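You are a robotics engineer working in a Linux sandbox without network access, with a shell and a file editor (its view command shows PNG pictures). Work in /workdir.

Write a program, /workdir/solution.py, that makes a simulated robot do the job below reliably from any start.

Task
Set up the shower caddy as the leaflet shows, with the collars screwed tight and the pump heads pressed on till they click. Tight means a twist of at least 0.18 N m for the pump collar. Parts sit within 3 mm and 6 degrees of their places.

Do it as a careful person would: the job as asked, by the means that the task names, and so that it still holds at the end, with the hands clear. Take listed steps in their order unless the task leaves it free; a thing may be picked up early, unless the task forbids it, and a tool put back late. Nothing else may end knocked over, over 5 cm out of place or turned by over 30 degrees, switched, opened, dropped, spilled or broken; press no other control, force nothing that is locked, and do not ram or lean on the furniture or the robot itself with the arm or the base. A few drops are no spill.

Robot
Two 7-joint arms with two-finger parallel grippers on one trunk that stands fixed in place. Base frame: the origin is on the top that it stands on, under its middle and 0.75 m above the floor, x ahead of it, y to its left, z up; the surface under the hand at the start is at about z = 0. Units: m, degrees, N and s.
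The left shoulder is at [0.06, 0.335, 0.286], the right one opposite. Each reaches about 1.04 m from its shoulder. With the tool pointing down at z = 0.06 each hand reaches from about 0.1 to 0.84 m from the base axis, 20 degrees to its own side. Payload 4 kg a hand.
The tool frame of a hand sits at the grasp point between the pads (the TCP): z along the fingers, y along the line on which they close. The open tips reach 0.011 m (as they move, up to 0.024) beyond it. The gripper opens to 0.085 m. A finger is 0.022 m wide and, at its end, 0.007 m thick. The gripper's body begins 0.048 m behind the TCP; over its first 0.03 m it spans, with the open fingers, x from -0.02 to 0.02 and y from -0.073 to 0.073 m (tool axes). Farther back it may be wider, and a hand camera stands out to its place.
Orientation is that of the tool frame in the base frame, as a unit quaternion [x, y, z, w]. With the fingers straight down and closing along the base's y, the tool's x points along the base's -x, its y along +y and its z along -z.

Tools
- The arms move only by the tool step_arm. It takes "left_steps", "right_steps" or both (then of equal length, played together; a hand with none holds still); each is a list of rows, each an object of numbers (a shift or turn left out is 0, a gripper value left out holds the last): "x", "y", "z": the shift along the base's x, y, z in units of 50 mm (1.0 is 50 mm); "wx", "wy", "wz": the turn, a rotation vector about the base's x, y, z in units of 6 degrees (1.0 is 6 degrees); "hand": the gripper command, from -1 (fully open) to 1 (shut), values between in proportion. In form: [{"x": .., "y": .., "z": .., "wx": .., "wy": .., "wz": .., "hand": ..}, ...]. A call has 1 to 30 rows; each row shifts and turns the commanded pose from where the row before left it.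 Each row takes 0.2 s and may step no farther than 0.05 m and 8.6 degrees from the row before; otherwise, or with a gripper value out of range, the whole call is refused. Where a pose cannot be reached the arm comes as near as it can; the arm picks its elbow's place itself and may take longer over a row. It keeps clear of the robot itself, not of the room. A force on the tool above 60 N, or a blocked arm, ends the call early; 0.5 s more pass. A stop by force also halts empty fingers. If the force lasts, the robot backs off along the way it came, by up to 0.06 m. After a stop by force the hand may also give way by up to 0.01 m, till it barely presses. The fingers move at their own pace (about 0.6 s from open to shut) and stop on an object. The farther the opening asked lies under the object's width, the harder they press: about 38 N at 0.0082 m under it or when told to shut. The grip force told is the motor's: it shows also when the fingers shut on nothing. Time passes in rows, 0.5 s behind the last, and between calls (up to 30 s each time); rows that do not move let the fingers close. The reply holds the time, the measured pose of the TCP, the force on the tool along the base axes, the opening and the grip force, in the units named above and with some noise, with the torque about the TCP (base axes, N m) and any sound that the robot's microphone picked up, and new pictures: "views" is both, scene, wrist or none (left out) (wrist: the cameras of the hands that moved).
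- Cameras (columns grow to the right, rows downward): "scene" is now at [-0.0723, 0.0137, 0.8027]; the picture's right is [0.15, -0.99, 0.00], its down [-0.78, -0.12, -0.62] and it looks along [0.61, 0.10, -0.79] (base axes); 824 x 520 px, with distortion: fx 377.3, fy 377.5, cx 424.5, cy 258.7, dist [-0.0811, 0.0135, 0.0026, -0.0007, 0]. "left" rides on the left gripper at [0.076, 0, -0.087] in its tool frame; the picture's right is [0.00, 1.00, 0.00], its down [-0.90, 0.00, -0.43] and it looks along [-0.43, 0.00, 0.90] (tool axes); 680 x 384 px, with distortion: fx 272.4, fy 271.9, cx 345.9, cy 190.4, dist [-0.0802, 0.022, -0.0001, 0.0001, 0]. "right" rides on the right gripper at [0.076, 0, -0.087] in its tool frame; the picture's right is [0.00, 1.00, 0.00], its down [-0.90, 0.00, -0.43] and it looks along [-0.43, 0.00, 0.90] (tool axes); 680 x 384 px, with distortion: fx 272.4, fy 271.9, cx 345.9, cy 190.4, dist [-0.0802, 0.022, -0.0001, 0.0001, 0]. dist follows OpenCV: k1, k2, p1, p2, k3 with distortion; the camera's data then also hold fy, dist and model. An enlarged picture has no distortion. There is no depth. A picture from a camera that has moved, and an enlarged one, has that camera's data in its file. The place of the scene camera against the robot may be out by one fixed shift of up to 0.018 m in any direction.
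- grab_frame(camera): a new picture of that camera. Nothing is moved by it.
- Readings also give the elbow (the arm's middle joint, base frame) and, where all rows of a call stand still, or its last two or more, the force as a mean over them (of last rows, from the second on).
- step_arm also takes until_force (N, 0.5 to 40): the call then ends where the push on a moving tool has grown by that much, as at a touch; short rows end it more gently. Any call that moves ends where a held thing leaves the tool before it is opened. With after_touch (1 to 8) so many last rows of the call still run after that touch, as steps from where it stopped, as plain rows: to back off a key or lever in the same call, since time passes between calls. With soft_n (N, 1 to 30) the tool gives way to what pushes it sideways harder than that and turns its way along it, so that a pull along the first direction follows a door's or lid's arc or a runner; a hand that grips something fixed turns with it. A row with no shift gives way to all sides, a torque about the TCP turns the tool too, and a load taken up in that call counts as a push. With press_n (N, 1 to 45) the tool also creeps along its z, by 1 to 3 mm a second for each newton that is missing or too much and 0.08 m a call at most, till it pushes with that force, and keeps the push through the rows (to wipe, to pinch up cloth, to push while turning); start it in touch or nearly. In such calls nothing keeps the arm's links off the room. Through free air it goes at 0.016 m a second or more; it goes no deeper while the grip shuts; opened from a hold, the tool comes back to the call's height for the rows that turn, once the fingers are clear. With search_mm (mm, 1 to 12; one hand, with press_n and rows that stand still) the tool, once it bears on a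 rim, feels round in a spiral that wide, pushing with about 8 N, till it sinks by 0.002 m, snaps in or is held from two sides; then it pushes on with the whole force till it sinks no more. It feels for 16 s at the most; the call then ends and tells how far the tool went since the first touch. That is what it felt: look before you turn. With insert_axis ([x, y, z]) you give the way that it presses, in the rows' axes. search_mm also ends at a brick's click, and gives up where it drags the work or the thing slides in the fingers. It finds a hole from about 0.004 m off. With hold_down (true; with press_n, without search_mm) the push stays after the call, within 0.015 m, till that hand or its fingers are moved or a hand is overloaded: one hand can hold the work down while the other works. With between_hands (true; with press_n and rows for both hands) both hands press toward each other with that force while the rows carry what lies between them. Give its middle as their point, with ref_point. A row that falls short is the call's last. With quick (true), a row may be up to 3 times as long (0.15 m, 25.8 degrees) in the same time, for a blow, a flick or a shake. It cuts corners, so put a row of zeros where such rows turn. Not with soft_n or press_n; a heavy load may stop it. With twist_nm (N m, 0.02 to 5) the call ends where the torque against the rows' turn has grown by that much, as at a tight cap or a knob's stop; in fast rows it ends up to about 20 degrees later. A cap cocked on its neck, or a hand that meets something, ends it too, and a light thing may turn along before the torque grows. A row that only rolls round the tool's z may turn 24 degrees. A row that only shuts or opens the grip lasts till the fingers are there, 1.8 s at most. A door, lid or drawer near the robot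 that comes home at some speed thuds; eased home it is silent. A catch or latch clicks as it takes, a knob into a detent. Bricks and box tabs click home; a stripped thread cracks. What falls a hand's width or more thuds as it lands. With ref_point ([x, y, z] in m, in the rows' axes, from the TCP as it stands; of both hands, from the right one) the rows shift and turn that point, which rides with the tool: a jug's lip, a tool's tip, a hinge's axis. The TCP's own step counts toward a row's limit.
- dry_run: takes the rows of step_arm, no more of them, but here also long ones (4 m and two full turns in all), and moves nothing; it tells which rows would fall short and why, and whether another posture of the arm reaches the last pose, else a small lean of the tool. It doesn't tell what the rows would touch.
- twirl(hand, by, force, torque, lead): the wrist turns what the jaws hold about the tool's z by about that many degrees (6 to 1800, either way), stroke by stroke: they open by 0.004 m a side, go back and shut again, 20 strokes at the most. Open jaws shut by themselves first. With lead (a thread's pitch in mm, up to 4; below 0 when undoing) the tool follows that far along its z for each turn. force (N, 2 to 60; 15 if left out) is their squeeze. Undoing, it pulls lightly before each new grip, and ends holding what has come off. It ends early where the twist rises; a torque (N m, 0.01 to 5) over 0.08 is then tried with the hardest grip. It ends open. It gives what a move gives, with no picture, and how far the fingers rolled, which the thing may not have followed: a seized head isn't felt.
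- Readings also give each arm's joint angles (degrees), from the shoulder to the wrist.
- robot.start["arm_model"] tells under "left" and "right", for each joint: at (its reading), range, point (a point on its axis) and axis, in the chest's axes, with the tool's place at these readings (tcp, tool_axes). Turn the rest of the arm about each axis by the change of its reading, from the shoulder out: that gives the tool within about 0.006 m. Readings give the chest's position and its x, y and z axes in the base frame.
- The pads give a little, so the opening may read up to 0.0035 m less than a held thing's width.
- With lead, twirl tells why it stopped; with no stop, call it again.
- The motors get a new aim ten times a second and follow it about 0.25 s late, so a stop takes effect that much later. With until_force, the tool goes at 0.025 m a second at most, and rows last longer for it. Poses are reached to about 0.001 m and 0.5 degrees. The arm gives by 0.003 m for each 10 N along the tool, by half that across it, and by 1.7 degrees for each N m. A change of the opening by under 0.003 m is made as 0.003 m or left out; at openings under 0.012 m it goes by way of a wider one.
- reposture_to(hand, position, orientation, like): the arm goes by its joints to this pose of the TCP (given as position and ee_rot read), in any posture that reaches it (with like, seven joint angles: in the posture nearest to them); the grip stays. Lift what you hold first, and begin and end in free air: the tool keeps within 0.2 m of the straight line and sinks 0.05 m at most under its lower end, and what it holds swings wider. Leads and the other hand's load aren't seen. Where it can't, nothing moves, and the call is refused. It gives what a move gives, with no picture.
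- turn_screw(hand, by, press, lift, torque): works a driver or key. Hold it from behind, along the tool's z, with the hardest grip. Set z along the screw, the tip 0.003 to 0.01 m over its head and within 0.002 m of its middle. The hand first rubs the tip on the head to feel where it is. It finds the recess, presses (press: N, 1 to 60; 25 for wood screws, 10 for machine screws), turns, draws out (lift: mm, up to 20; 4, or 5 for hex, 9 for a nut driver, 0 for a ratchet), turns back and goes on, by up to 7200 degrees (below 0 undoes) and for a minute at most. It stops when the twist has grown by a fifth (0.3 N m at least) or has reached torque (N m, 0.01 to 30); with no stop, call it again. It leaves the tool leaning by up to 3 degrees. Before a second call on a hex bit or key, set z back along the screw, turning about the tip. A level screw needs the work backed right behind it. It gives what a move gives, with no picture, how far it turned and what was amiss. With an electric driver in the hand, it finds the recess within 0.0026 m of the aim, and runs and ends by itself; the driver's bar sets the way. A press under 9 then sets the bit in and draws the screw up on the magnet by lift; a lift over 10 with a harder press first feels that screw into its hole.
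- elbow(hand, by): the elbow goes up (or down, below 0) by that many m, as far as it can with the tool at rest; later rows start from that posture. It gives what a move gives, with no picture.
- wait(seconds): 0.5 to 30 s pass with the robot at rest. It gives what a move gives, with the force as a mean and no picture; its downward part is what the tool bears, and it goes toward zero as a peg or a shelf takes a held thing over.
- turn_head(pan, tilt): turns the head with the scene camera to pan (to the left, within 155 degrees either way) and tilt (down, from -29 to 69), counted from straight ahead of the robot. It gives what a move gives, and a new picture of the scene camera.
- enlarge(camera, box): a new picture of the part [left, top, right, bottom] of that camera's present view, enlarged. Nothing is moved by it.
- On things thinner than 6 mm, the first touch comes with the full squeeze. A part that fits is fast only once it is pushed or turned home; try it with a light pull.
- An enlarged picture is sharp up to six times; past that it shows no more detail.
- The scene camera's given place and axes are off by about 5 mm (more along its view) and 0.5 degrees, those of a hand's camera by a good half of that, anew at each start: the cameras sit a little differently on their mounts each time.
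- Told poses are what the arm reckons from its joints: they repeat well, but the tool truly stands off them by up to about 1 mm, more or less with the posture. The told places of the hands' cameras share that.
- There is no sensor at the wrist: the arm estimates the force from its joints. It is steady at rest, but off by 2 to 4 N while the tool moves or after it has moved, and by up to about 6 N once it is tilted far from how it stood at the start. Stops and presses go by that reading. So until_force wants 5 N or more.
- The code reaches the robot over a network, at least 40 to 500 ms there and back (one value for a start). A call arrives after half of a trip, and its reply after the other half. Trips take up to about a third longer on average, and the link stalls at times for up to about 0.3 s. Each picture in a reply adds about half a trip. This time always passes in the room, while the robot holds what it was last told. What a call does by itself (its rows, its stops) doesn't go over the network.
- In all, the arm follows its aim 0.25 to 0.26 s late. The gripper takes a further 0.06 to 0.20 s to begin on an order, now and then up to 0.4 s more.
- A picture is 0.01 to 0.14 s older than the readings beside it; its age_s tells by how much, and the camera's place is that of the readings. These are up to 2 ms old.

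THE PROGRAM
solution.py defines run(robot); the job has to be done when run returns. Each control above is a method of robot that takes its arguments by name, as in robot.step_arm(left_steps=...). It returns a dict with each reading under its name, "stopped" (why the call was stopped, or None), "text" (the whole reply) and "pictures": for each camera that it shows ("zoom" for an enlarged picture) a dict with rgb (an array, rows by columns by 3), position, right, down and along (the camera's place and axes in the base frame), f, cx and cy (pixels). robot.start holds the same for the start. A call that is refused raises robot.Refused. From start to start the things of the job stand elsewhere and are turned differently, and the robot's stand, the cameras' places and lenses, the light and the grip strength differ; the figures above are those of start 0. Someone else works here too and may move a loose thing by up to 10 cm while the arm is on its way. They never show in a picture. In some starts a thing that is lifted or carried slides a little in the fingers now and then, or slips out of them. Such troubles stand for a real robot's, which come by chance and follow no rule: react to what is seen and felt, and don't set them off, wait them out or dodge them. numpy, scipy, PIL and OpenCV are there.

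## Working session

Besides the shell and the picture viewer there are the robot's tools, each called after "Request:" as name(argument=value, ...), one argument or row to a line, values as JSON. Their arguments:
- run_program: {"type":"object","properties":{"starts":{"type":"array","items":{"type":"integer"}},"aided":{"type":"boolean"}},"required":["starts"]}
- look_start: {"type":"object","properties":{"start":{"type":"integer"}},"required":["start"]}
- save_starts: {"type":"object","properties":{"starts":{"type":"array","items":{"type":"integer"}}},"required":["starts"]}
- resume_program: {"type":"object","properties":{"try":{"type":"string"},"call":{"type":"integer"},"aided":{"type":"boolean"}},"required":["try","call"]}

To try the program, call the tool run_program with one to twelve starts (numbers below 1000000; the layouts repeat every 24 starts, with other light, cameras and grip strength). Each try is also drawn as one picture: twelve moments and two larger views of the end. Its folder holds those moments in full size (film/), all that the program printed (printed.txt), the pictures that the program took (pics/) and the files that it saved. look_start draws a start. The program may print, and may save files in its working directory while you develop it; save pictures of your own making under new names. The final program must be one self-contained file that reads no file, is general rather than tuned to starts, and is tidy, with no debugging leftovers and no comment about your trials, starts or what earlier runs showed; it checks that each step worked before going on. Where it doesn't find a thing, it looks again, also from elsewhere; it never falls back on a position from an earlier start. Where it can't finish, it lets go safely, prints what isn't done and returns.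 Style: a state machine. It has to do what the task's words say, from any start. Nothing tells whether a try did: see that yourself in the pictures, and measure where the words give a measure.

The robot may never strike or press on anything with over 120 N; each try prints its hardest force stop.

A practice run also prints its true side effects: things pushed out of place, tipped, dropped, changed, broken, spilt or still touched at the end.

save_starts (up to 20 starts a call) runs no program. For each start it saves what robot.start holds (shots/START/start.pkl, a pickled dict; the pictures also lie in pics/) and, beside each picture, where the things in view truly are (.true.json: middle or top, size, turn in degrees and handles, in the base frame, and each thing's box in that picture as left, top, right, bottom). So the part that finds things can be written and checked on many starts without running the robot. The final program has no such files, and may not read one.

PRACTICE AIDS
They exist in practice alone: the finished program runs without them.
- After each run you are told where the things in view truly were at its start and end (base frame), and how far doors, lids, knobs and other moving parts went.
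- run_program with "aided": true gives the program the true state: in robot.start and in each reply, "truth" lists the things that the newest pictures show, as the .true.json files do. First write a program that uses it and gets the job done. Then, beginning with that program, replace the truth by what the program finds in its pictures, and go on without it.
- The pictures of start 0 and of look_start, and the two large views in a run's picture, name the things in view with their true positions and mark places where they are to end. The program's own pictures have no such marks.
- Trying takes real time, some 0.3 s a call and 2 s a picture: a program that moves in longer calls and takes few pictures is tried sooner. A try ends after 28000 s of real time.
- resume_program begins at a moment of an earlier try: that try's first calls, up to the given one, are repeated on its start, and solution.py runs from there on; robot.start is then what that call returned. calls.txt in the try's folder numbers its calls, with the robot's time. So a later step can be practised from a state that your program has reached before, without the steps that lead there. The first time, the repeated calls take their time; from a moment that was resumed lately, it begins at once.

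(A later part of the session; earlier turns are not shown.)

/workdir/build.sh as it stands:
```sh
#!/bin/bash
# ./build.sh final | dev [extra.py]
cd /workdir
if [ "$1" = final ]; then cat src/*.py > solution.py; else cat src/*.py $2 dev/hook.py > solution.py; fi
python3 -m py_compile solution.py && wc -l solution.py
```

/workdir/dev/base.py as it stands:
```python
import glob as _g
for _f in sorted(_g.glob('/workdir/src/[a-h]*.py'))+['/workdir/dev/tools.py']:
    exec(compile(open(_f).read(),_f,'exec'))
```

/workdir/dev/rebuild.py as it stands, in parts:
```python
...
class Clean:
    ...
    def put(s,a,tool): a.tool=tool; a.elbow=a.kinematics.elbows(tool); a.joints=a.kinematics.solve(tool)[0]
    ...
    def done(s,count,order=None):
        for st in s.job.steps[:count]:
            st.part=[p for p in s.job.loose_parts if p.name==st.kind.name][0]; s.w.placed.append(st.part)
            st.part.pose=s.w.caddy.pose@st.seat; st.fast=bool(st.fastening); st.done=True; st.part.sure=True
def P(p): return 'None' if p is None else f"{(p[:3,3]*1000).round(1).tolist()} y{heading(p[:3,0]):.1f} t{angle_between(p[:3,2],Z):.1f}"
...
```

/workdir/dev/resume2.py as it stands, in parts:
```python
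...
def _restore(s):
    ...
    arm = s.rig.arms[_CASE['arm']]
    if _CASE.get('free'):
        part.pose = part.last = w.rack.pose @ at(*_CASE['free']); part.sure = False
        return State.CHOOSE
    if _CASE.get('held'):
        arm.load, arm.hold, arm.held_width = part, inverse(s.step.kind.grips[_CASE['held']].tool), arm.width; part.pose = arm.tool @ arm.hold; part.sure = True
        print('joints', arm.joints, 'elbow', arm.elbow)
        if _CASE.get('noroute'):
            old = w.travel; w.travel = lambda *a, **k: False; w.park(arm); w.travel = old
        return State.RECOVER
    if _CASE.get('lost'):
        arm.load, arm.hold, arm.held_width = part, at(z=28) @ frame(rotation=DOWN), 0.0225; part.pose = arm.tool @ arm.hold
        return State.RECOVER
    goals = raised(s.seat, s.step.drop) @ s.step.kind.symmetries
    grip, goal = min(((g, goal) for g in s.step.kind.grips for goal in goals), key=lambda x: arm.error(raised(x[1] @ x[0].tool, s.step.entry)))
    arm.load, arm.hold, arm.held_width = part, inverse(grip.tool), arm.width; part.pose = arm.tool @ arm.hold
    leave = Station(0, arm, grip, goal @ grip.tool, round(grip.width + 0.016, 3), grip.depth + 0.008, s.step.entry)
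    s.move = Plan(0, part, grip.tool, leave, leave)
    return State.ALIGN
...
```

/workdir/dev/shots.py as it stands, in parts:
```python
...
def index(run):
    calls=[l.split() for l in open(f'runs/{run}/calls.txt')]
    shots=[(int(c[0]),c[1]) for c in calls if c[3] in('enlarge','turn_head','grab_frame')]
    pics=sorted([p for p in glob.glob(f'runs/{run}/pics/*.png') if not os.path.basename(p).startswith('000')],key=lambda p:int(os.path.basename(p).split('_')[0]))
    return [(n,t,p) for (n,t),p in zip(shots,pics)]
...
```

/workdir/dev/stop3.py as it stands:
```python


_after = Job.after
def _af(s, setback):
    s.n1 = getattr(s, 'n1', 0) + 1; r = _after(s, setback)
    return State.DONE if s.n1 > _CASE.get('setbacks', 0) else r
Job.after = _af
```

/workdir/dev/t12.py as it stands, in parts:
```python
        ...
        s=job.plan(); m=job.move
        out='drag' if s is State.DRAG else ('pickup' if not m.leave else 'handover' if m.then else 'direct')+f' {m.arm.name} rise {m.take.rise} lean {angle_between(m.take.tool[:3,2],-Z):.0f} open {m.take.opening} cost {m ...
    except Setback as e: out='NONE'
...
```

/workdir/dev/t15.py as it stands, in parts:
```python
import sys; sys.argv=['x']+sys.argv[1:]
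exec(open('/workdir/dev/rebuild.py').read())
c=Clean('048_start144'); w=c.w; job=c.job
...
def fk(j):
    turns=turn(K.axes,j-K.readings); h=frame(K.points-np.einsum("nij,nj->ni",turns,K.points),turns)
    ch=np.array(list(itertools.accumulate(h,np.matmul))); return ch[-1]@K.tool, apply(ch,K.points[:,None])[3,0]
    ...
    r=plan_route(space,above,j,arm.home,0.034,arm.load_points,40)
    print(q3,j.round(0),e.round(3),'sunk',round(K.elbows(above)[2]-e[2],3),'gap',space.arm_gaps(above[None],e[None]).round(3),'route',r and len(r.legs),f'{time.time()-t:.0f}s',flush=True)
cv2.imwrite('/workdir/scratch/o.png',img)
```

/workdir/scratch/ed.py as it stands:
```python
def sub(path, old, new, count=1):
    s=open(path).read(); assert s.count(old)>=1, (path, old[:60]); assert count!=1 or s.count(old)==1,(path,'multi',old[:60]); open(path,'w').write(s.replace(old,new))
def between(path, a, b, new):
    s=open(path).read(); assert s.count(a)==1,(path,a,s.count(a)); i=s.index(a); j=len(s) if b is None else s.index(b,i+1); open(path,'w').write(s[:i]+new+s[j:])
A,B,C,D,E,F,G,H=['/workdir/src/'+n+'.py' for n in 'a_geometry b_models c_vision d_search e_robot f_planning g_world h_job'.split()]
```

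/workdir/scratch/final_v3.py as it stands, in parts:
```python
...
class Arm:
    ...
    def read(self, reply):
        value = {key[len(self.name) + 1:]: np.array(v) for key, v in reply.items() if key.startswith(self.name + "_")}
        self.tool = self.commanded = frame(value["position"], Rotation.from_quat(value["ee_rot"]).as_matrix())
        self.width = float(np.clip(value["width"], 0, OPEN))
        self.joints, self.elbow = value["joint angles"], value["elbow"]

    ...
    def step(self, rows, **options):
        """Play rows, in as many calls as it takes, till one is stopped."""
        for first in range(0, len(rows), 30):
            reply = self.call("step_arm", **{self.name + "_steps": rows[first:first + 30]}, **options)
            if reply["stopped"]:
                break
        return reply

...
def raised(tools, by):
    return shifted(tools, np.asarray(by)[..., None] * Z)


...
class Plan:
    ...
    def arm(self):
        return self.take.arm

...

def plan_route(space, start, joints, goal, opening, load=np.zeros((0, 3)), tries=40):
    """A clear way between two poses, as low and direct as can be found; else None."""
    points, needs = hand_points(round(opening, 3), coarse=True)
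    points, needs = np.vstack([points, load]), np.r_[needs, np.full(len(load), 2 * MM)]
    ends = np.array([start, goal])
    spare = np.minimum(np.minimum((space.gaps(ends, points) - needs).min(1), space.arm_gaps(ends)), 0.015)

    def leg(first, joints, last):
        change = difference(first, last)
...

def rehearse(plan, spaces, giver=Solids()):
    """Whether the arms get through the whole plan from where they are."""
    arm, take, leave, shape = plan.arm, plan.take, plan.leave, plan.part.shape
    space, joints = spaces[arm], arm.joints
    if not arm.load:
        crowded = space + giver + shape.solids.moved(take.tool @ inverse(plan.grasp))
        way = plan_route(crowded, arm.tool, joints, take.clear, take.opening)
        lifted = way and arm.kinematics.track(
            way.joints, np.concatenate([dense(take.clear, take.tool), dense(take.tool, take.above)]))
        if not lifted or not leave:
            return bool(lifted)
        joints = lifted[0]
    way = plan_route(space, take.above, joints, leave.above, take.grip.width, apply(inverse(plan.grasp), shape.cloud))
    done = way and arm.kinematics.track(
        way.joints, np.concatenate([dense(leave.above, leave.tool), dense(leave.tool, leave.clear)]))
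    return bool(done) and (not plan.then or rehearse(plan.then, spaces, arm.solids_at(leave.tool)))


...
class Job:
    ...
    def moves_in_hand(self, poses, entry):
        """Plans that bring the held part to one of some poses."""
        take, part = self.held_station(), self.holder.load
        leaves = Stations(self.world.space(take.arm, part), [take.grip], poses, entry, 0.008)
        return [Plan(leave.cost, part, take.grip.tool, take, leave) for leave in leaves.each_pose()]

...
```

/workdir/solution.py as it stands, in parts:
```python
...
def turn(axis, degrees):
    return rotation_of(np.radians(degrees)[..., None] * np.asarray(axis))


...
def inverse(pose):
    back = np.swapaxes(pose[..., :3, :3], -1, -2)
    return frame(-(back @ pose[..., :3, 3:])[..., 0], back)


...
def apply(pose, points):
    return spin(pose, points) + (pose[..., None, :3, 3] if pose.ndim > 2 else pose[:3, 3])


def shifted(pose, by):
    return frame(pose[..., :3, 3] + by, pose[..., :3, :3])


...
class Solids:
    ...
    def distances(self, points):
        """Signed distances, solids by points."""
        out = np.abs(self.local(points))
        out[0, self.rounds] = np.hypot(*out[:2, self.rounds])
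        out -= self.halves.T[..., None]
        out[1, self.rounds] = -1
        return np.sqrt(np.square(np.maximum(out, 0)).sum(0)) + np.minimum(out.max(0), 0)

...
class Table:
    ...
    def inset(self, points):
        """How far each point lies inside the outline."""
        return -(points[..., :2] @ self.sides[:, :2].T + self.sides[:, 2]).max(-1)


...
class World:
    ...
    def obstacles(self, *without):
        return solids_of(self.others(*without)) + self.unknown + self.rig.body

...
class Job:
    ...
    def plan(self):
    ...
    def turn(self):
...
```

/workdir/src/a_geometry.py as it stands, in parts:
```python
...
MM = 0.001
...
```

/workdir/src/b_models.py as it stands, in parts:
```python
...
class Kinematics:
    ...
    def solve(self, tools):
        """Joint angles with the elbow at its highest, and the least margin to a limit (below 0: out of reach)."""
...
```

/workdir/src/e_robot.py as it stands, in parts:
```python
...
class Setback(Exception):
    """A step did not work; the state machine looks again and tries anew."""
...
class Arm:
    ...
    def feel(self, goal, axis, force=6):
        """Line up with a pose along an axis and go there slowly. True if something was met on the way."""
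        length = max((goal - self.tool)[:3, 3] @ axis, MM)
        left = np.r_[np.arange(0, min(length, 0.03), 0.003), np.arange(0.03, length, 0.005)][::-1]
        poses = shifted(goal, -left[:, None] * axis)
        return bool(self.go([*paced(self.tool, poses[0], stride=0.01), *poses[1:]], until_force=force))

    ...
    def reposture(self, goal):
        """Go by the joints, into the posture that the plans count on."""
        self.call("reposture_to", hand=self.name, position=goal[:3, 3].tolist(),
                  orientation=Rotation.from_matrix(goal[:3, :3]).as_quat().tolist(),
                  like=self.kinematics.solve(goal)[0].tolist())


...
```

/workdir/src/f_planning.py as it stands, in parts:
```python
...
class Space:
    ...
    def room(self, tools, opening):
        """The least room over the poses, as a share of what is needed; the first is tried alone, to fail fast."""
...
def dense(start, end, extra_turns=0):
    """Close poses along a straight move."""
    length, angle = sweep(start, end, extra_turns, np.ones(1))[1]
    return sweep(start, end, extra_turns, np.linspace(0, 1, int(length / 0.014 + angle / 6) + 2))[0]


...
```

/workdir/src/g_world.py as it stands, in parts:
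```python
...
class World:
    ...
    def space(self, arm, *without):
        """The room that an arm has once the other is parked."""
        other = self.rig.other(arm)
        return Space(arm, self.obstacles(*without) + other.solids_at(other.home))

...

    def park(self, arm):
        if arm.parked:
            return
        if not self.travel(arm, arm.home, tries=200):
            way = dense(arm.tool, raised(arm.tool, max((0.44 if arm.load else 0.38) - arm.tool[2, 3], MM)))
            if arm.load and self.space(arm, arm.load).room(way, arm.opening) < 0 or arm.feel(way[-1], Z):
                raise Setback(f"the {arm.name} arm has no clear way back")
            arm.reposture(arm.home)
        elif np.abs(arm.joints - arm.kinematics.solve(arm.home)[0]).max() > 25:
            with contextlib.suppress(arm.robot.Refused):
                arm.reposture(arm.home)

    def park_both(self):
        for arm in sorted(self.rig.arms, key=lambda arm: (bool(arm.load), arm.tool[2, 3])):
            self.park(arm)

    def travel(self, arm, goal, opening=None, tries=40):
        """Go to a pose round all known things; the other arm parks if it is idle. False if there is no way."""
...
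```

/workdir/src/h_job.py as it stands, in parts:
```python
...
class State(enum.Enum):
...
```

Request:
resume_program(
  try="048_start144",
  call=291,
)

```text
start 144: the program ran to its end; ended at 1083 s after 40 calls; force stops 0; side effects: none; picture: runs/049_start144/film.png
truly, at the start (base frame, m): shower caddy middle [0.527, -0.036, 0.015], turned -23.0 degrees; refill bottle middle [0.706, -0.312, 0.068], turned 131.0 degrees; pump tube middle [0.268, 0.071, 0.084], turned 132.0 degrees; name plate middle [0.689, -0.223, 0.021], turned 135.0 degrees; refill bottle middle [0.612, -0.276, 0.068], turned -129.0 degrees; pump tube middle [0.217, 0.127, 0.084], turned 132.0 degrees; name plate middle [0.795, -0.329, 0.021], turned 135.0 degrees; refill bottle middle [0.8, -0.489, 0.025], turned -45.0 degrees; pump tube middle [0.167, 0.182, 0.084], turned 132.0 degrees; name plate middle [0.742, -0.276, 0.021], turned 135.0 degrees; drip dish middle [0.913, -0.277, 0.022], turned -102.0 degrees; soap grid middle [0.803, -0.209, 0.02], turned 135.0 degrees; olive soap middle [0.75, -0.156, 0.023], turned 135.0 degrees; hand brush middle [0.363, 0.257, 0.054], turned 132.0 degrees; pump collar middle [0.316, 0.114, 0.019], turned 132.0 degrees; pump head middle [0.368, 0.161, 0.032], turned 132.0 degrees
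truly, at the end (base frame, m): shower caddy middle [0.527, -0.036, 0.015], turned -23.0 degrees; refill bottle middle [0.415, 0.028, 0.064], turned 158.0 degrees; pump tube middle [0.415, 0.028, 0.086], turned 144.0 degrees; name plate middle [0.689, -0.223, 0.021], turned 135.0 degrees; refill bottle middle [0.484, -0.002, 0.064], turned -112.0 degrees; pump tube middle [0.484, -0.002, 0.086], turned 144.0 degrees; name plate middle [0.795, -0.329, 0.021], turned 135.0 degrees; refill bottle middle [0.553, -0.031, 0.064], turned 68.0 degrees; pump tube middle [0.553, -0.031, 0.086], turned 140.0 degrees; name plate middle [0.742, -0.276, 0.021], turned 135.0 degrees; drip dish middle [0.913, -0.277, 0.022], turned -102.0 degrees; soap grid middle [0.803, -0.209, 0.02], turned 135.0 degrees; olive soap middle [0.75, -0.156, 0.023], turned 135.0 degrees; hand brush middle [0.363, 0.257, 0.054], turned 132.0 degrees; pump collar middle [0.415, 0.028, 0.115], turned 74.0 degrees; pump head middle [0.368, 0.161, 0.032], turned 132.0 degrees
joints [ -84.8  -28.1 -148.5  131.2  -12.1   36.1 -135.5] elbow [0.0249 0.131  0.655 ]
the caddy is set up
```

```bash
cd /workdir; grep -v "^\[[0-9]* [0-9]*s\]   sight" runs/049_start144/log.txt | cut -c1-200 | head -50; tail -42 runs/049_start144/calls.txt | awk '{printf "%s:%s:%s  ",$1,$2,$4}' | sed 's/step_arm/s/g;s/enlarge/E/g'; cat >> dev/t15.py <<'E'
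print(K.ranges)
j=np.array([-84.8,-28.1,-148.5,131.2,-12.1,36.1,-135.5])
tool=fk(j)[0]; print(P(tool),P(above))
import re
src=open('/workdir/scratch/final_v3.py').read(); new=plan_route
exec(src[src.index('def plan_route'):src.index('def rehearse')])
goals=[m.leave.above for m in job.moves_in_hand(raised(job.seat,job.step.drop)@job.step.kind.symmetries,job.step.entry)[:4]]
for name,f in (('old',plan_route),('new',new)):
    for goal in [arm.home]+goals:
        t=time.time(); r=f(space,tool,j,goal,0.034,arm.load_points,200); print(name,r and (len(r.legs),r.joints.round(0)),f'{time.time()-t:.0f}s')
E
timeout 250 python3 dev/t15.py | tail -13
```

```text
[0 0s] STATE survey
[2 890s] STATE recover
[3 892s]   grip 0 w=0.0336
[3 892s] == collar left cost 0.2 lean 13 w 34 open 0.046/0.05 from [146.6, 116.2, 48.3] y80.6 t0.2 cpu 1s real 736s
[8 900s]   held collar #[7, 8] firm p0.38 loose p0.63 [0.5, 0.6, 3.6] [-0.3, -0.4, 0.5] SLID (0.61:1.1/0.61:0.5)
[10 906s]   look [0.55, -0.03, 0.17] #10 eye [0.67, -0.22, 0.3] 5s
[12 910s]   look [0.55, -0.03, 0.17] #12 eye [0.51, -0.27, 0.25] 5s
[13 914s]   held collar #[7, 8, 10, 12] firm p0.32 loose p0.63 [1.5, 0.0, 5.1] [-0.3, 1.9, 0.1] SLID (0.47:1.1/0.57:0.5/0.67:1.3/0.67:1.1)
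[16 918s]   held collar #[15, 16] firm p0.58 loose p0.67 [-0.8, 0.5, -1.7] [0.2, -1.9, 0.0] SLID (0.66:1.0/0.60:0.5)
[19 921s]   held collar #[18, 19] firm p0.67 loose p0.66 [-0.0, 0.4, -0.1] [-0.7, -0.3, -0.1] firm (0.66:1.1/0.60:0.5)
[20 926s]   feel met=False tool [545.1, -23.5, 187.4] y-37.8 t167.2 part [553.3, -30.6, 157.8] y-37.9 t0.2 F[-0.7, 0.7, 0.6]
[21 930s]     step_arm left {'until_force': 6} stopped in row 14 (left hand): FORCE as the tool got F [-0.2, 0.9, -0.4] w 0.0336
[21 930s]   feel met=True tool [545.0, -24.2, 149.7] y-37.8 t166.6 part [553.4, -31.5, 120.3] y-37.9 t0.4 F[-0.2, 0.9, -0.4]
[22 947s]     step_arm left {'press_n': 10, 'insert_axis': [-0.0, 0.0, -1.0], 'search_mm': 4} the left tool went since the first touch: [0.0002, -0.0004, -0.0003] F [-3.3, 1.2, 7.8] w 0.0336
[22 947s]   push (10, 1) {'slant': 0, 'search_mm': 4} tool [545.4, -24.0, 144.2] y-37.6 t166.4 part [553.9, -31.4, 114.8] y-37.7 t0.5 F[-3.3, 1.2, 7.8] M[-0.19, -0.24, -0.01] w0.0336
[23 950s]   push (2, 1.8, 0) {} tool [545.1, -23.8, 144.3] y-36.9 t166.6 part [553.6, -31.0, 114.9] y-37.0 t0.4 F[0.5, 0.4, 2.1] M[-0.14, -0.03, -0.2] w0.0336
[24 951s]   grip 0.05 w=0.0504
[27 953s] STATE tighten
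[29 960s]   feel met=False tool [553.3, -30.9, 137.5] y-37.9 t179.8 part  F[-0.1, 0.6, -0.9]
[30 1020s]     twirl left {'by': 720, 'force': 20, 'torque': 0.33, 'lead': 3} fingers rolled: 720.0|strokes: 6 F [-0.2, 1.0, 0.7] w 0.0504
[31 1021s]   grip 0.05 w=0.0504
[33 1064s]     twirl left {'by': 720, 'force': 20, 'torque': 0.33, 'lead': 3} fingers rolled: 349.0|strokes: 5|stopped: the twist at the wrist rose to the torque asked for F [0.5, -0.1, 0.1] w 0.0508
[34 1065s]   grip 0.05 w=0.0508
[37 1068s] STATE finish
[38 1072s]     elbow left {'by': 0.10450212583858837}  F [-0.2, 1.2, 1.1] w 0.0508
[40 1083s]     reposture_to left {}  F [-0.4, 1.5, 0.9] w 0.0508
[40 1083s] END real 1036 cpu 16 MB 318
290:879.5:s  291:881.5:s  292:888.8:wait  293:890.1:turn_head  294:891.6:s  295:894.3:s  296:898.8:s  297:900.4:s  298:900.7:E  299:901.2:E  300:905.6:s  301:905.9:E  302:909.8:s  303:910.1:E  304:914.2:s  305:917.7:s  306:918.0:E  307:918.5:E  308:921.4:s  309:921.7:E  310:922.2:E  311:925.8:s  312:929.5:s  313:947.1:s  314:949.8:s  315:951.2:s  316:952.8:s  317:953.2:E  318:953.6:E  319:956.0:s  320:959.8:s  321:1020.1:twirl  322:1021.4:s  323:1022.6:s  324:1064.1:twirl  325:1065.3:s  326:1067.6:s  327:1067.9:E  328:1068.4:E  329:1071.8:elbow  330:1075.6:s  331:1082.6:reposture_to  [[-175. -126. -175.    2. -175. -117. -175.]
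 [ 175.  126.  175.  145.  175.  117.  175.]]
[145.3, 106.7, 74.8] y80.6 t166.9 [145.6, 109.0, 72.1] y80.6 t167.1
old None 8s
old None 8s
old None 7s
old None 7s
old None 5s
new (3, array([ -72.,   39., -105.,   79.,   39.,  108.,  -23.])) 0s
new (3, array([-140.,  -37., -169.,   79.,  -10.,   52.,   12.])) 0s
new (3, array([-136.,  -37., -165.,   78.,   -8.,   53.,   -6.])) 0s
new (3, array([-144.,  -37., -172.,   78.,  -13.,   54.,   30.])) 0s
new (3, array([-133.,  -38., -162.,   76.,   -6.,   55.,  -23.])) 0s
```

```bash
cd /workdir; sed -i "s/held=157,/held=157,noroute=1,/" scratch/cases.txt; python3 - <<'E'
import sys; sys.path.insert(0,'scratch')
from ed import *
sub('/workdir/dev/resume2.py',"w.park(arm); w.travel = old\n","w.park(arm); w.travel = old\n            print('parked', arm.parked, arm.joints, arm.width); return State.DONE\n")
E
./build.sh dev "dev/resume2.py dev/stop3.py"
```

```text
3166 solution.py
```

Request:
resume_program(
  try="048_start144",
  call=291,
)

```text
start 144: the program ran to its end; ended at 923 s after 18 calls; force stops 0; side effects: pump collar is still touched; picture: runs/050_start144/film.png
truly, at the start (base frame, m): shower caddy middle [0.527, -0.036, 0.015], turned -23.0 degrees; refill bottle middle [0.706, -0.312, 0.068], turned 131.0 degrees; pump tube middle [0.268, 0.071, 0.084], turned 132.0 degrees; name plate middle [0.689, -0.223, 0.021], turned 135.0 degrees; refill bottle middle [0.612, -0.276, 0.068], turned -129.0 degrees; pump tube middle [0.217, 0.127, 0.084], turned 132.0 degrees; name plate middle [0.795, -0.329, 0.021], turned 135.0 degrees; refill bottle middle [0.8, -0.489, 0.025], turned -45.0 degrees; pump tube middle [0.167, 0.182, 0.084], turned 132.0 degrees; name plate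 middle [0.742, -0.276, 0.021], turned 135.0 degrees; drip dish middle [0.913, -0.277, 0.022], turned -102.0 degrees; soap grid middle [0.803, -0.209, 0.02], turned 135.0 degrees; olive soap middle [0.75, -0.156, 0.023], turned 135.0 degrees; hand brush middle [0.363, 0.257, 0.054], turned 132.0 degrees; pump collar middle [0.316, 0.114, 0.019], turned 132.0 degrees; pump head middle [0.368, 0.161, 0.032], turned 132.0 degrees
truly, at the end (base frame, m): shower caddy middle [0.527, -0.036, 0.015], turned -23.0 degrees; refill bottle middle [0.415, 0.028, 0.064], turned 158.0 degrees; pump tube middle [0.415, 0.028, 0.086], turned 144.0 degrees; name plate middle [0.689, -0.223, 0.021], turned 135.0 degrees; refill bottle middle [0.484, -0.002, 0.064], turned -112.0 degrees; pump tube middle [0.484, -0.002, 0.086], turned 144.0 degrees; name plate middle [0.795, -0.329, 0.021], turned 135.0 degrees; refill bottle middle [0.553, -0.031, 0.064], turned 66.0 degrees; pump tube middle [0.554, -0.03, 0.087], turned 142.0 degrees; name plate middle [0.742, -0.276, 0.021], turned 135.0 degrees; drip dish middle [0.913, -0.277, 0.022], turned -102.0 degrees; soap grid middle [0.803, -0.209, 0.02], turned 135.0 degrees; olive soap middle [0.75, -0.156, 0.023], turned 135.0 degrees; pump collar middle [0.415, 0.028, 0.115], turned 74.0 degrees; pump head middle [0.368, 0.161, 0.032], turned 132.0 degrees; pump collar middle [0.484, -0.002, 0.115], turned -56.0 degrees
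joints [ -84.8  -28.1 -148.5  131.2  -12.1   36.1 -135.5] elbow [0.0249 0.131  0.655 ]
collar: it found no way there; nothing moved
collar: it found no way there; nothing moved
collar: it found no way there; nothing moved
collar: it found no way there; nothing moved
collar: it found no way there; nothing moved
not done: collar
```

```bash
cd /workdir; cut -c1-200 runs/050_start144/log.txt | head -8; python3 - <<'E'
import sys; sys.path.insert(0,'scratch')
from ed import *
between(G,'''    def park(self, arm):
''','''    def park_both(self):''','''    def park(self, arm):
        """Bring an arm home; where no way is found it feels its way upward first."""
        if arm.parked:
            return
        if not self.travel(arm, arm.home, tries=200):
            way = dense(arm.tool, raised(arm.tool, max(0.38 - arm.tool[2, 3], MM)))
            if arm.load and self.space(arm, arm.load).room(way, arm.opening) < 0 or arm.feel(way[-1], Z):
                raise Setback(f"the {arm.name} arm has no clear way back")
            if not self.travel(arm, arm.home, tries=200):
                arm.reposture(arm.home)
        if np.abs(arm.joints - arm.kinematics.solve(arm.home)[0]).max() > 25:
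            with contextlib.suppress(arm.robot.Refused):
                arm.reposture(arm.home)

''')
sub('/workdir/dev/resume2.py',"w.travel = lambda *a, **k: False;","n = [0]; w.travel = lambda *a, **k: old(*a, **k) if not n else n.pop();")
E
./build.sh dev "dev/resume2.py dev/stop3.py"
```

```text
[0 0s] STATE survey
[5 909s]   feel met=False tool [145.3, 107.0, 439.5] y80.6 t167.0 part [146.8, 116.4, 413.1] y80.6 t0.1 F[0.8, 0.1, -0.5]
[5 909s] REFUSED reposture_to it found no way there; nothing moved
[5 909s] STATE recover
[6 910s]   grip 0 w=0.0336
[6 910s] == collar left cost 0.2 lean 13 w 34 open 0.046/0.05 from [146.8, 116.5, 413.0] y80.6 t0.1 cpu 0s real 45s
[7 912s]   feel met=False tool [145.6, 107.3, 440.2] y80.6 t167.0 part [147.1, 116.7, 413.8] y80.6 t0.1 F[0.9, -0.8, 0.2]
[7 912s] REFUSED reposture_to it found no way there; nothing moved
3168 solution.py
```

Request:
resume_program(
  try="048_start144",
  call=291,
)

```text
start 144: the program ran to its end; ended at 921 s after 10 calls; force stops 0; side effects: pump collar is still touched; picture: runs/051_start144/film.png
truly, at the start (base frame, m): shower caddy middle [0.527, -0.036, 0.015], turned -23.0 degrees; refill bottle middle [0.706, -0.312, 0.068], turned 131.0 degrees; pump tube middle [0.268, 0.071, 0.084], turned 132.0 degrees; name plate middle [0.689, -0.223, 0.021], turned 135.0 degrees; refill bottle middle [0.612, -0.276, 0.068], turned -129.0 degrees; pump tube middle [0.217, 0.127, 0.084], turned 132.0 degrees; name plate middle [0.795, -0.329, 0.021], turned 135.0 degrees; refill bottle middle [0.8, -0.489, 0.025], turned -45.0 degrees; pump tube middle [0.167, 0.182, 0.084], turned 132.0 degrees; name plate middle [0.742, -0.276, 0.021], turned 135.0 degrees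; drip dish middle [0.913, -0.277, 0.022], turned -102.0 degrees; soap grid middle [0.803, -0.209, 0.02], turned 135.0 degrees; olive soap middle [0.75, -0.156, 0.023], turned 135.0 degrees; hand brush middle [0.363, 0.257, 0.054], turned 132.0 degrees; pump collar middle [0.316, 0.114, 0.019], turned 132.0 degrees; pump head middle [0.368, 0.161, 0.032], turned 132.0 degrees
truly, at the end (base frame, m): shower caddy middle [0.527, -0.036, 0.015], turned -23.0 degrees; refill bottle middle [0.415, 0.028, 0.064], turned 158.0 degrees; pump tube middle [0.415, 0.028, 0.086], turned 144.0 degrees; name plate middle [0.689, -0.223, 0.021], turned 135.0 degrees; refill bottle middle [0.484, -0.002, 0.064], turned -112.0 degrees; pump tube middle [0.484, -0.002, 0.086], turned 144.0 degrees; name plate middle [0.795, -0.329, 0.021], turned 135.0 degrees; refill bottle middle [0.553, -0.031, 0.064], turned 66.0 degrees; pump tube middle [0.554, -0.03, 0.087], turned 142.0 degrees; name plate middle [0.742, -0.276, 0.021], turned 135.0 degrees; drip dish middle [0.913, -0.277, 0.022], turned -102.0 degrees; soap grid middle [0.803, -0.209, 0.02], turned 135.0 degrees; olive soap middle [0.75, -0.156, 0.023], turned 135.0 degrees; hand brush middle [0.363, 0.257, 0.054], turned 132.0 degrees; pump collar middle [0.415, 0.028, 0.115], turned 74.0 degrees; pump head middle [0.368, 0.161, 0.032], turned 132.0 degrees
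joints [ -84.8  -28.1 -148.5  131.2  -12.1   36.1 -135.5] elbow [0.0249 0.131  0.655 ]
parked True [-20.5   6.8   0.6  80.3   0.   93.   21.3] 0.0336
not done: collar
```

```bash
cd /workdir; ./build.sh final; cp solution.py scratch/final_v4.py; ls scratch/state_* | wc -l; cat > dev/t16.py <<'E'
# planner on parts moved by up to 10 cm: t16.py kinds count seed
import sys; sys.argv=['x']+sys.argv[1:]
exec(open('/workdir/dev/rebuild.py').read())
import collections
rng=np.random.default_rng(int(sys.argv[3])); names=[f.split('state_')[1][:-4] for f in sorted(glob.glob('/workdir/scratch/state_*.pkl'))]; res=collections.Counter(); T=time.time()
for k in range(int(sys.argv[2])):
    if time.time()-T>500: break
    key=rng.choice(sys.argv[1].split(',')); name=names[rng.integers(len(names))]
    try: c=Clean(name)
    except Exception as e: names.remove(name); continue
    w=c.w; job=c.job
    idx=[i for i,s in enumerate(job.steps) if key in s.kind.name]; i=idx[-1] if key=='collar' else rng.choice(idx)
    poses=[p.pose for p in w.parts if p.name==job.steps[i].kind.name and p.pose is not None]
    if not poses: continue
    old=poses[rng.integers(len(poses))]; c.done(i); job.step=job.steps[i]
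    for a in job.rig.arms: c.put(a,a.home)
    part=[p for p in job.loose_parts if p.name==job.step.kind.name][0]; around=w.obstacles(part)
    if np.abs(old[2,:3]).max()<0.999: continue
    for _ in range(300):
        pose=shifted(old,rng.uniform(0.03,0.1)*turn(Z,rng.uniform(0,360))[:,0]); cl=apply(pose,part.shape.cloud); low=cl[:,2].min()
        foot=cl[cl[:,2]<low+0.002]-0.004*Z
        if around.distances(cl[cl[:,2]>low+0.006]).min()>0.004 and w.table.inset(pose[:3,3])>0.05 and (low<0.004 or (around.distances(foot).min(0)<0).mean()>0.8): break
    else: continue
    part.pose=pose; part.sure=True; t=time.time()
    try:
        s=job.plan(); m=job.move
        out='drag' if s is State.DRAG else ('pickup' if not m.leave else 'handover' if m.then else 'direct')+(' low' if m.take.rise<0.01 else '')
    except Setback as e: out='NONE'
    res[str(key),out]+=1
    if out not in('direct','handover'): print(name,part.name,P(pose),'rack',((inverse(w.rack.pose)@pose)[:3,3]*1000).round(),out,f'{time.time()-t:.0f}s',flush=True)
print(sorted(res.items()))
E
(timeout 570 python3 dev/t16.py collar 150 1 > scratch/a.txt 2>&1 & timeout 570 python3 dev/t16.py bottle,dish,grid,soap,brush 150 2; wait; cat scratch/a.txt)
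```

```text
3003 solution.py
25
037_start107 brush [401.9, 346.6, 10.0] y111.9 t0.0 rack [-3. 76. 10.] NONE 6s
[(('bottle', 'direct'), 17), (('bottle', 'handover'), 1), (('brush', 'NONE'), 1), (('brush', 'direct'), 21), (('brush', 'handover'), 1), (('dish', 'direct'), 11), (('grid', 'direct'), 24), (('soap', 'direct'), 9)]
037_start107 collar [390.0, 195.3, 10.0] y-145.8 t0.0 rack [-15. -75.  10.] pickup low 81s
037_start109 collar [416.9, 278.8, 10.0] y63.1 t0.0 rack [-12.  14.  10.] pickup 24s
[(('collar', 'direct'), 46), (('collar', 'pickup'), 1), (('collar', 'pickup low'), 1)]
```

```bash
cd /workdir; ./build.sh final; cmp solution.py scratch/final_v4.py && echo same; python3 dev/unused.py; diff scratch/final_v3.py solution.py
```

```text
3003 solution.py
same
unused: []
long []
1864a1865,1866
>     standing = space.kinematics.track(joints, ends[:1])  # an elbow that has swung aside may have less room than that
>     lack = spare[0] - space.arm_gaps(ends[:1], standing[1])[0] if standing else 0
1880c1882
<                 clear = (space.arm_gaps(tools, tracked[1]) > wanted).all()
---
>                 clear = (space.arm_gaps(tools, tracked[1]) > wanted - np.maximum(lack - 0.15 * away[0], 0)).all()
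2037a2040
>         """Bring an arm home; where no way is found it feels its way upward first."""
2041c2044,2045
<             if arm.load or arm.feel(raised(arm.tool, max(0.38 - arm.tool[2, 3], MM)), Z):
---
>             way = dense(arm.tool, raised(arm.tool, max(0.38 - arm.tool[2, 3], MM)))
>             if arm.load and self.space(arm, arm.load).room(way, arm.opening) < 0 or arm.feel(way[-1], Z):
2043,2044c2047,2049
<             arm.reposture(arm.home)
<         elif np.abs(arm.joints - arm.kinematics.solve(arm.home)[0]).max() > 25:
---
>             if not self.travel(arm, arm.home, tries=200):
>                 arm.reposture(arm.home)
>         if np.abs(arm.joints - arm.kinematics.solve(arm.home)[0]).max() > 25:
2678a2684
>             self.world.park(arm)
2903a2910
>         world.park(arm)
```

Request:
run_program(
  starts=[148,149,150,151,152,153,154],
)

```text
start 148: the program ran to its end; ended at 1576 s after 673 calls; force stops 0; side effects: none; picture: runs/052_start148/film.png
truly, at the start (base frame, m): shower caddy middle [0.524, -0.098, 0.015], turned 98.0 degrees; refill bottle middle [0.424, -0.406, 0.068], turned -124.0 degrees; pump tube middle [0.412, 0.152, 0.084], turned 88.0 degrees; name plate middle [0.48, -0.345, 0.021], turned 90.0 degrees; refill bottle middle [0.398, -0.319, 0.068], turned -142.0 degrees; pump tube middle [0.414, 0.227, 0.084], turned 88.0 degrees; name plate middle [0.48, -0.495, 0.021], turned 90.0 degrees; refill bottle middle [0.409, -0.61, 0.025], turned 14.0 degrees; pump tube middle [0.417, 0.302, 0.084], turned 88.0 degrees; name plate middle [0.48, -0.42, 0.021], turned 90.0 degrees; drip dish middle [0.55, -0.511, 0.023], turned 57.0 degrees; soap grid middle [0.57, -0.415, 0.02],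 turned 90.0 degrees; olive soap middle [0.62, -0.326, 0.023], turned -120.0 degrees; hand brush middle [0.619, 0.32, 0.054], turned 132.0 degrees; pump collar middle [0.476, 0.149, 0.019], turned 88.0 degrees; pump head middle [0.547, 0.147, 0.032], turned 88.0 degrees
truly, at the end (base frame, m): shower caddy middle [0.524, -0.098, 0.015], turned 98.0 degrees; refill bottle middle [0.526, -0.227, 0.064], turned -81.0 degrees; pump tube middle [0.527, -0.226, 0.086], turned 50.0 degrees; name plate middle [0.577, -0.22, 0.035], turned 98.0 degrees; refill bottle middle [0.516, -0.152, 0.064], turned -82.0 degrees; pump tube middle [0.516, -0.152, 0.086], turned 55.0 degrees; name plate middle [0.567, -0.146, 0.035], turned 98.0 degrees; refill bottle middle [0.506, -0.078, 0.064], turned 8.0 degrees; pump tube middle [0.506, -0.077, 0.086], turned 57.0 degrees; name plate middle [0.557, -0.072, 0.035], turned 97.0 degrees; drip dish middle [0.508, 0.03, 0.033], turned 98.0 degrees; soap grid middle [0.508, 0.03, 0.045], turned 98.0 degrees; olive soap middle [0.506, 0.03, 0.063], turned -82.0 degrees; hand brush middle [0.5, -0.028, 0.052], turned -83.0 degrees; pump collar middle [0.526, -0.227, 0.115], turned 174.0 degrees; pump head middle [0.537, -0.225, 0.155], turned 98.0 degrees
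tube: the right arm was stopped: stopped in row 5 (right hand): the held thing left the tool; the commanded pose is now the measured one
head: there is no way to it
soap: it is off the middle
soap: the right arm was stopped: stopped in row 6 (right hand): the held thing left the tool; the commanded pose is now the measured one
soap: it is off the middle
soap: it is off the middle
the caddy is set up

start 149: the program ran to its end; ended at 1224 s after 525 calls; force stops 0; side effects: none; picture: runs/052_start149/film.png
truly, at the start (base frame, m): shower caddy middle [0.577, -0.014, 0.015], turned -39.0 degrees; refill bottle middle [0.687, -0.305, 0.068], turned -172.0 degrees; pump tube middle [0.293, 0.084, 0.084], turned 134.0 degrees; name plate middle [0.689, -0.223, 0.021], turned 135.0 degrees; refill bottle middle [0.625, -0.236, 0.068], turned 132.0 degrees; pump tube middle [0.241, 0.138, 0.084], turned 134.0 degrees; name plate middle [0.795, -0.329, 0.021], turned 135.0 degrees; refill bottle middle [0.74, -0.427, 0.068], turned 6.0 degrees; pump tube middle [0.189, 0.192, 0.084], turned 134.0 degrees; name plate middle [0.742, -0.276, 0.021], turned 135.0 degrees; drip dish middle [0.859, -0.265, 0.023], turned 135.0 degrees; soap grid middle [0.803, -0.209, 0.02], turned 135.0 degrees; olive soap middle [0.75, -0.156, 0.023], turned 135.0 degrees; hand brush middle [0.327, 0.359, 0.054], turned -29.0 degrees; pump collar middle [0.342, 0.096, 0.019], turned 134.0 degrees; pump head middle [0.391, 0.178, 0.032], turned 134.0 degrees
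truly, at the end (base frame, m): shower caddy middle [0.575, -0.016, 0.015], turned -41.0 degrees; refill bottle middle [0.487, 0.078, 0.064], turned -130.0 degrees; pump tube middle [0.487, 0.078, 0.086], turned 110.0 degrees; name plate middle [0.454, 0.04, 0.035], turned 139.0 degrees; refill bottle middle [0.544, 0.03, 0.064], turned 50.0 degrees; pump tube middle [0.544, 0.03, 0.086], turned 97.0 degrees; name plate middle [0.511, -0.009, 0.035], turned 139.0 degrees; refill bottle middle [0.602, -0.019, 0.064], turned -40.0 degrees; pump tube middle [0.601, -0.019, 0.086], turned 66.0 degrees; name plate middle [0.567, -0.058, 0.035], turned 139.0 degrees; drip dish middle [0.673, -0.1, 0.033], turned 139.0 degrees; soap grid middle [0.673, -0.099, 0.045], turned 139.0 degrees; olive soap middle [0.673, -0.1, 0.063], turned 139.0 degrees; hand brush middle [0.64, -0.053, 0.052], turned 140.0 degrees; pump collar middle [0.602, -0.019, 0.115], turned 19.0 degrees; pump head middle [0.537, 0.022, 0.155], turned -41.0 degrees
dish: it does not go in
the caddy is set up

start 150: the program ran to its end; ended at 1472 s after 553 calls; force stops 0; side effects: none; picture: runs/052_start150/film.png
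truly, at the start (base frame, m): shower caddy middle [0.49, -0.066, 0.015], turned 131.0 degrees; refill bottle middle [0.68, -0.335, 0.068], turned 135.0 degrees; pump tube middle [0.267, 0.06, 0.084], turned 130.0 degrees; name plate middle [0.68, -0.229, 0.021], turned 135.0 degrees; refill bottle middle [0.627, -0.281, 0.068], turned 135.0 degrees; pump tube middle [0.219, 0.118, 0.084], turned 130.0 degrees; name plate middle [0.786, -0.335, 0.021], turned 135.0 degrees; refill bottle middle [0.733, -0.388, 0.068], turned 135.0 degrees; pump tube middle [0.17, 0.175, 0.084], turned 130.0 degrees; name plate middle [0.733, -0.282, 0.021], turned 135.0 degrees; drip dish middle [0.85, -0.272, 0.023], turned 135.0 degrees; soap grid middle [0.793, -0.215, 0.02], turned 135.0 degrees; olive soap middle [0.739, -0.105, 0.021], turned -138.0 degrees; hand brush middle [0.368, 0.243, 0.054], turned 130.0 degrees; pump collar middle [0.341, 0.087, 0.019], turned 16.0 degrees; pump head middle [0.371, 0.147, 0.032], turned 130.0 degrees
truly, at the end (base frame, m): shower caddy middle [0.49, -0.066, 0.015], turned 132.0 degrees; refill bottle middle [0.563, -0.172, 0.064], turned -137.0 degrees; pump tube middle [0.513, -0.116, 0.086], turned 104.0 degrees; name plate middle [0.601, -0.138, 0.035], turned -49.0 degrees; refill bottle middle [0.514, -0.116, 0.064], turned 42.0 degrees; pump tube middle [0.563, -0.172, 0.086], turned 74.0 degrees; name plate middle [0.552, -0.082, 0.035], turned -49.0 degrees; refill bottle middle [0.464, -0.06, 0.064], turned 132.0 degrees; pump tube middle [0.464, -0.059, 0.086], turned 42.0 degrees; name plate middle [0.503, -0.026, 0.035], turned -49.0 degrees; drip dish middle [0.405, 0.029, 0.033], turned -49.0 degrees; soap grid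 middle [0.406, 0.03, 0.045], turned 131.0 degrees; olive soap middle [0.405, 0.03, 0.063], turned -48.0 degrees; hand brush middle [0.431, -0.021, 0.052], turned 132.0 degrees; pump collar middle [0.563, -0.172, 0.115], turned -26.0 degrees; pump head middle [0.571, -0.165, 0.155], turned 132.0 degrees
soap: it is off the middle
the caddy is set up

start 151: the program ran to its end; ended at 1215 s after 529 calls; force stops 0; side effects: none; picture: runs/052_start151/film.png
truly, at the start (base frame, m): shower caddy middle [0.483, -0.065, 0.015], turned -38.0 degrees; refill bottle middle [0.405, -0.37, 0.068], turned 90.0 degrees; pump tube middle [0.4, 0.199, 0.084], turned 88.0 degrees; name plate middle [0.48, -0.295, 0.021], turned 90.0 degrees; refill bottle middle [0.405, -0.295, 0.068], turned 90.0 degrees; pump tube middle [0.403, 0.274, 0.084], turned 88.0 degrees; name plate middle [0.48, -0.445, 0.021], turned 90.0 degrees; refill bottle middle [0.367, -0.467, 0.068], turned 18.0 degrees; pump tube middle [0.406, 0.349, 0.084], turned 88.0 degrees; name plate middle [0.48, -0.37, 0.021], turned 90.0 degrees; drip dish middle [0.556, -0.491, 0.022], turned 76.0 degrees; soap grid middle [0.57, -0.365, 0.02], turned 90.0 degrees; olive soap middle [0.547, -0.277, 0.023], turned -144.0 degrees; hand brush middle [0.611, 0.332, 0.054], turned -141.0 degrees; pump collar middle [0.611, 0.22, 0.019], turned -32.0 degrees; pump head middle [0.536, 0.194, 0.032], turned 88.0 degrees
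truly, at the end (base frame, m): shower caddy middle [0.483, -0.065, 0.015], turned -38.0 degrees; refill bottle middle [0.392, 0.026, 0.064], turned -127.0 degrees; pump tube middle [0.392, 0.025, 0.086], turned 84.0 degrees; name plate middle [0.36, -0.014, 0.035], turned 142.0 degrees; refill bottle middle [0.451, -0.02, 0.064], turned 53.0 degrees; pump tube middle [0.45, -0.02, 0.086], turned 68.0 degrees; name plate middle [0.419, -0.06, 0.035], turned -38.0 degrees; refill bottle middle [0.51, -0.066, 0.064], turned -38.0 degrees; pump tube middle [0.51, -0.067, 0.086], turned 52.0 degrees; name plate middle [0.479, -0.107, 0.035], turned -38.0 degrees; drip dish middle [0.585, -0.143, 0.033], turned 142.0 degrees; soap grid middle [0.584, -0.143, 0.045], turned 142.0 degrees; olive soap middle [0.584, -0.143, 0.063], turned -38.0 degrees; hand brush middle [0.55, -0.099, 0.052], turned 143.0 degrees; pump collar middle [0.392, 0.026, 0.115], turned -13.0 degrees; pump head middle [0.385, 0.017, 0.155], turned -38.0 degrees
the caddy is set up

start 152: the program ran to its end; ended at 1502 s after 568 calls; force stops 0; side effects: none; picture: runs/052_start152/film.png
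truly, at the start (base frame, m): shower caddy middle [0.528, -0.038, 0.015], turned 89.0 degrees; refill bottle middle [0.376, -0.401, 0.068], turned -37.0 degrees; pump tube middle [0.405, 0.195, 0.084], turned 90.0 degrees; name plate middle [0.48, -0.295, 0.021], turned 90.0 degrees; refill bottle middle [0.44, -0.172, 0.025], turned -97.0 degrees; pump tube middle [0.405, 0.27, 0.084], turned 90.0 degrees; name plate middle [0.48, -0.445, 0.021], turned 90.0 degrees; refill bottle middle [0.407, -0.509, 0.063], turned 137.0 degrees; pump tube middle [0.405, 0.345, 0.084], turned 90.0 degrees; name plate middle [0.48, -0.37, 0.021], turned 90.0 degrees; drip dish middle [0.542, -0.457, 0.023], turned -160.0 degrees; soap grid middle [0.57, -0.365, 0.02], turned 90.0 degrees; olive soap middle [0.543, -0.266, 0.023], turned -169.0 degrees; hand brush middle [0.338, 0.363, 0.044], turned -22.0 degrees; pump collar middle [0.627, 0.214, 0.019], turned -47.0 degrees; pump head middle [0.54, 0.195, 0.032], turned 90.0 degrees
truly, at the end (base frame, m): shower caddy middle [0.528, -0.038, 0.015], turned 89.0 degrees; refill bottle middle [0.51, -0.165, 0.064], turned 0.0 degrees; pump tube middle [0.511, -0.165, 0.086], turned 50.0 degrees; name plate middle [0.562, -0.166, 0.035], turned 89.0 degrees; refill bottle middle [0.512, -0.09, 0.064], turned 90.0 degrees; pump tube middle [0.513, -0.09, 0.086], turned 63.0 degrees; name plate middle [0.563, -0.091, 0.035], turned 89.0 degrees; refill bottle middle [0.514, -0.015, 0.064], turned -91.0 degrees; pump tube middle [0.514, -0.016, 0.086], turned 60.0 degrees; name plate middle [0.564, -0.017, 0.035], turned 89.0 degrees; drip dish middle [0.531, 0.091, 0.033], turned -91.0 degrees; soap grid middle [0.531,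 0.09, 0.045], turned 89.0 degrees; olive soap middle [0.53, 0.09, 0.063], turned -91.0 degrees; hand brush middle [0.515, 0.036, 0.052], turned 89.0 degrees; pump collar middle [0.51, -0.165, 0.115], turned -81.0 degrees; pump head middle [0.523, -0.09, 0.155], turned 88.0 degrees
head: there is no way to it
the caddy is set up

start 153: the program ran to its end; ended at 1712 s after 687 calls; force stops 0; side effects: none; picture: runs/052_start153/film.png
truly, at the start (base frame, m): shower caddy middle [0.481, -0.153, 0.015], turned 59.0 degrees; refill bottle middle [0.607, -0.424, 0.068], turned -137.0 degrees; pump tube middle [0.422, 0.114, 0.084], turned 83.0 degrees; name plate middle [0.481, -0.395, 0.021], turned 88.0 degrees; refill bottle middle [0.406, -0.392, 0.068], turned 88.0 degrees; pump tube middle [0.422, 0.189, 0.084], turned 96.0 degrees; name plate middle [0.476, -0.545, 0.021], turned 88.0 degrees; refill bottle middle [0.395, -0.573, 0.068], turned 119.0 degrees; pump tube middle [0.422, 0.264, 0.084], turned 101.0 degrees; name plate middle [0.479, -0.47, 0.021], turned 88.0 degrees; drip dish middle [0.543, -0.592, 0.022], turned 176.0 degrees; soap grid middle [0.626, -0.517, 0.02], turned 172.0 degrees; olive soap middle [0.525, -0.386, 0.023], turned 176.0 degrees; hand brush middle [0.473, 0.167, 0.021], turned 5.0 degrees; pump collar middle [0.616, 0.29, 0.019], turned -33.0 degrees; pump head middle [0.558, 0.112, 0.032], turned 81.0 degrees
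truly, at the end (base frame, m): shower caddy middle [0.481, -0.153, 0.015], turned 59.0 degrees; refill bottle middle [0.402, -0.255, 0.064], turned -121.0 degrees; pump tube middle [0.403, -0.255, 0.086], turned 55.0 degrees; name plate middle [0.445, -0.282, 0.035], turned 59.0 degrees; refill bottle middle [0.441, -0.191, 0.064], turned 150.0 degrees; pump tube middle [0.44, -0.191, 0.086], turned 56.0 degrees; name plate middle [0.484, -0.217, 0.035], turned 59.0 degrees; refill bottle middle [0.479, -0.127, 0.064], turned -120.0 degrees; pump tube middle [0.479, -0.127, 0.086], turned 72.0 degrees; name plate middle [0.523, -0.154, 0.035], turned 59.0 degrees; drip dish middle [0.546, -0.043, 0.033], turned -121.0 degrees; soap grid middle [0.546, -0.044, 0.045], turned -121.0 degrees; olive soap middle [0.546, -0.043, 0.063], turned -121.0 degrees; hand brush middle [0.505, -0.083, 0.052], turned -120.0 degrees; pump collar middle [0.402, -0.255, 0.115], turned -98.0 degrees; pump head middle [0.412, -0.26, 0.155], turned 59.0 degrees
collar: there is no way to it from where the arms stood
collar: the left arm was stopped: stopped in row 4 (left hand): the held thing left the tool; the commanded pose is now the measured one
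grid: it is not where it was
the caddy is set up

start 154: the program ran to its end; ended at 1332 s after 558 calls; force stops 0; side effects: none; picture: runs/052_start154/film.png
truly, at the start (base frame, m): shower caddy middle [0.507, -0.035, 0.015], turned -169.0 degrees; refill bottle middle [0.701, -0.303, 0.068], turned 132.0 degrees; pump tube middle [0.29, 0.071, 0.084], turned 135.0 degrees; name plate middle [0.707, -0.197, 0.021], turned 132.0 degrees; refill bottle middle [0.651, -0.247, 0.068], turned 132.0 degrees; pump tube middle [0.237, 0.124, 0.084], turned 135.0 degrees; name plate middle [0.807, -0.309, 0.021], turned 132.0 degrees; refill bottle middle [0.751, -0.359, 0.068], turned 132.0 degrees; pump tube middle [0.184, 0.177, 0.084], turned 135.0 degrees; name plate middle [0.757, -0.253, 0.021], turned 132.0 degrees; drip dish middle [0.874, -0.279, 0.023], turned -82.0 degrees; soap grid middle [0.821, -0.19, 0.02], turned 132.0 degrees; olive soap middle [0.771, -0.134, 0.023], turned 132.0 degrees; hand brush middle [0.301, 0.331, 0.054], turned -72.0 degrees; pump collar middle [0.44, 0.215, 0.019], turned -110.0 degrees; pump head middle [0.386, 0.166, 0.032], turned 135.0 degrees
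truly, at the end (base frame, m): shower caddy middle [0.504, -0.036, 0.015], turned -169.0 degrees; refill bottle middle [0.633, -0.027, 0.064], turned -169.0 degrees; pump tube middle [0.633, -0.028, 0.086], turned 100.0 degrees; name plate middle [0.623, 0.023, 0.035], turned 11.0 degrees; refill bottle middle [0.559, -0.041, 0.064], turned 101.0 degrees; pump tube middle [0.559, -0.041, 0.086], turned 85.0 degrees; name plate middle [0.549, 0.009, 0.035], turned 11.0 degrees; refill bottle middle [0.485, -0.055, 0.064], turned 101.0 degrees; pump tube middle [0.485, -0.054, 0.086], turned 55.0 degrees; name plate middle [0.475, -0.005, 0.035], turned 11.0 degrees; drip dish middle [0.378, -0.06, 0.033], turned 10.0 degrees; soap grid middle [0.379, -0.06, 0.045], turned -170.0 degrees; olive soap middle [0.379, -0.059, 0.063], turned -169.0 degrees; hand brush middle [0.435, -0.064, 0.052], turned -167.0 degrees; pump collar middle [0.633, -0.027, 0.115], turned -155.0 degrees; pump head middle [0.631, -0.017, 0.155], turned -169.0 degrees
grid: the right arm was stopped: stopped in row 7 (right hand): the held thing left the tool; the commanded pose is now the measured one
the caddy is set up
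```

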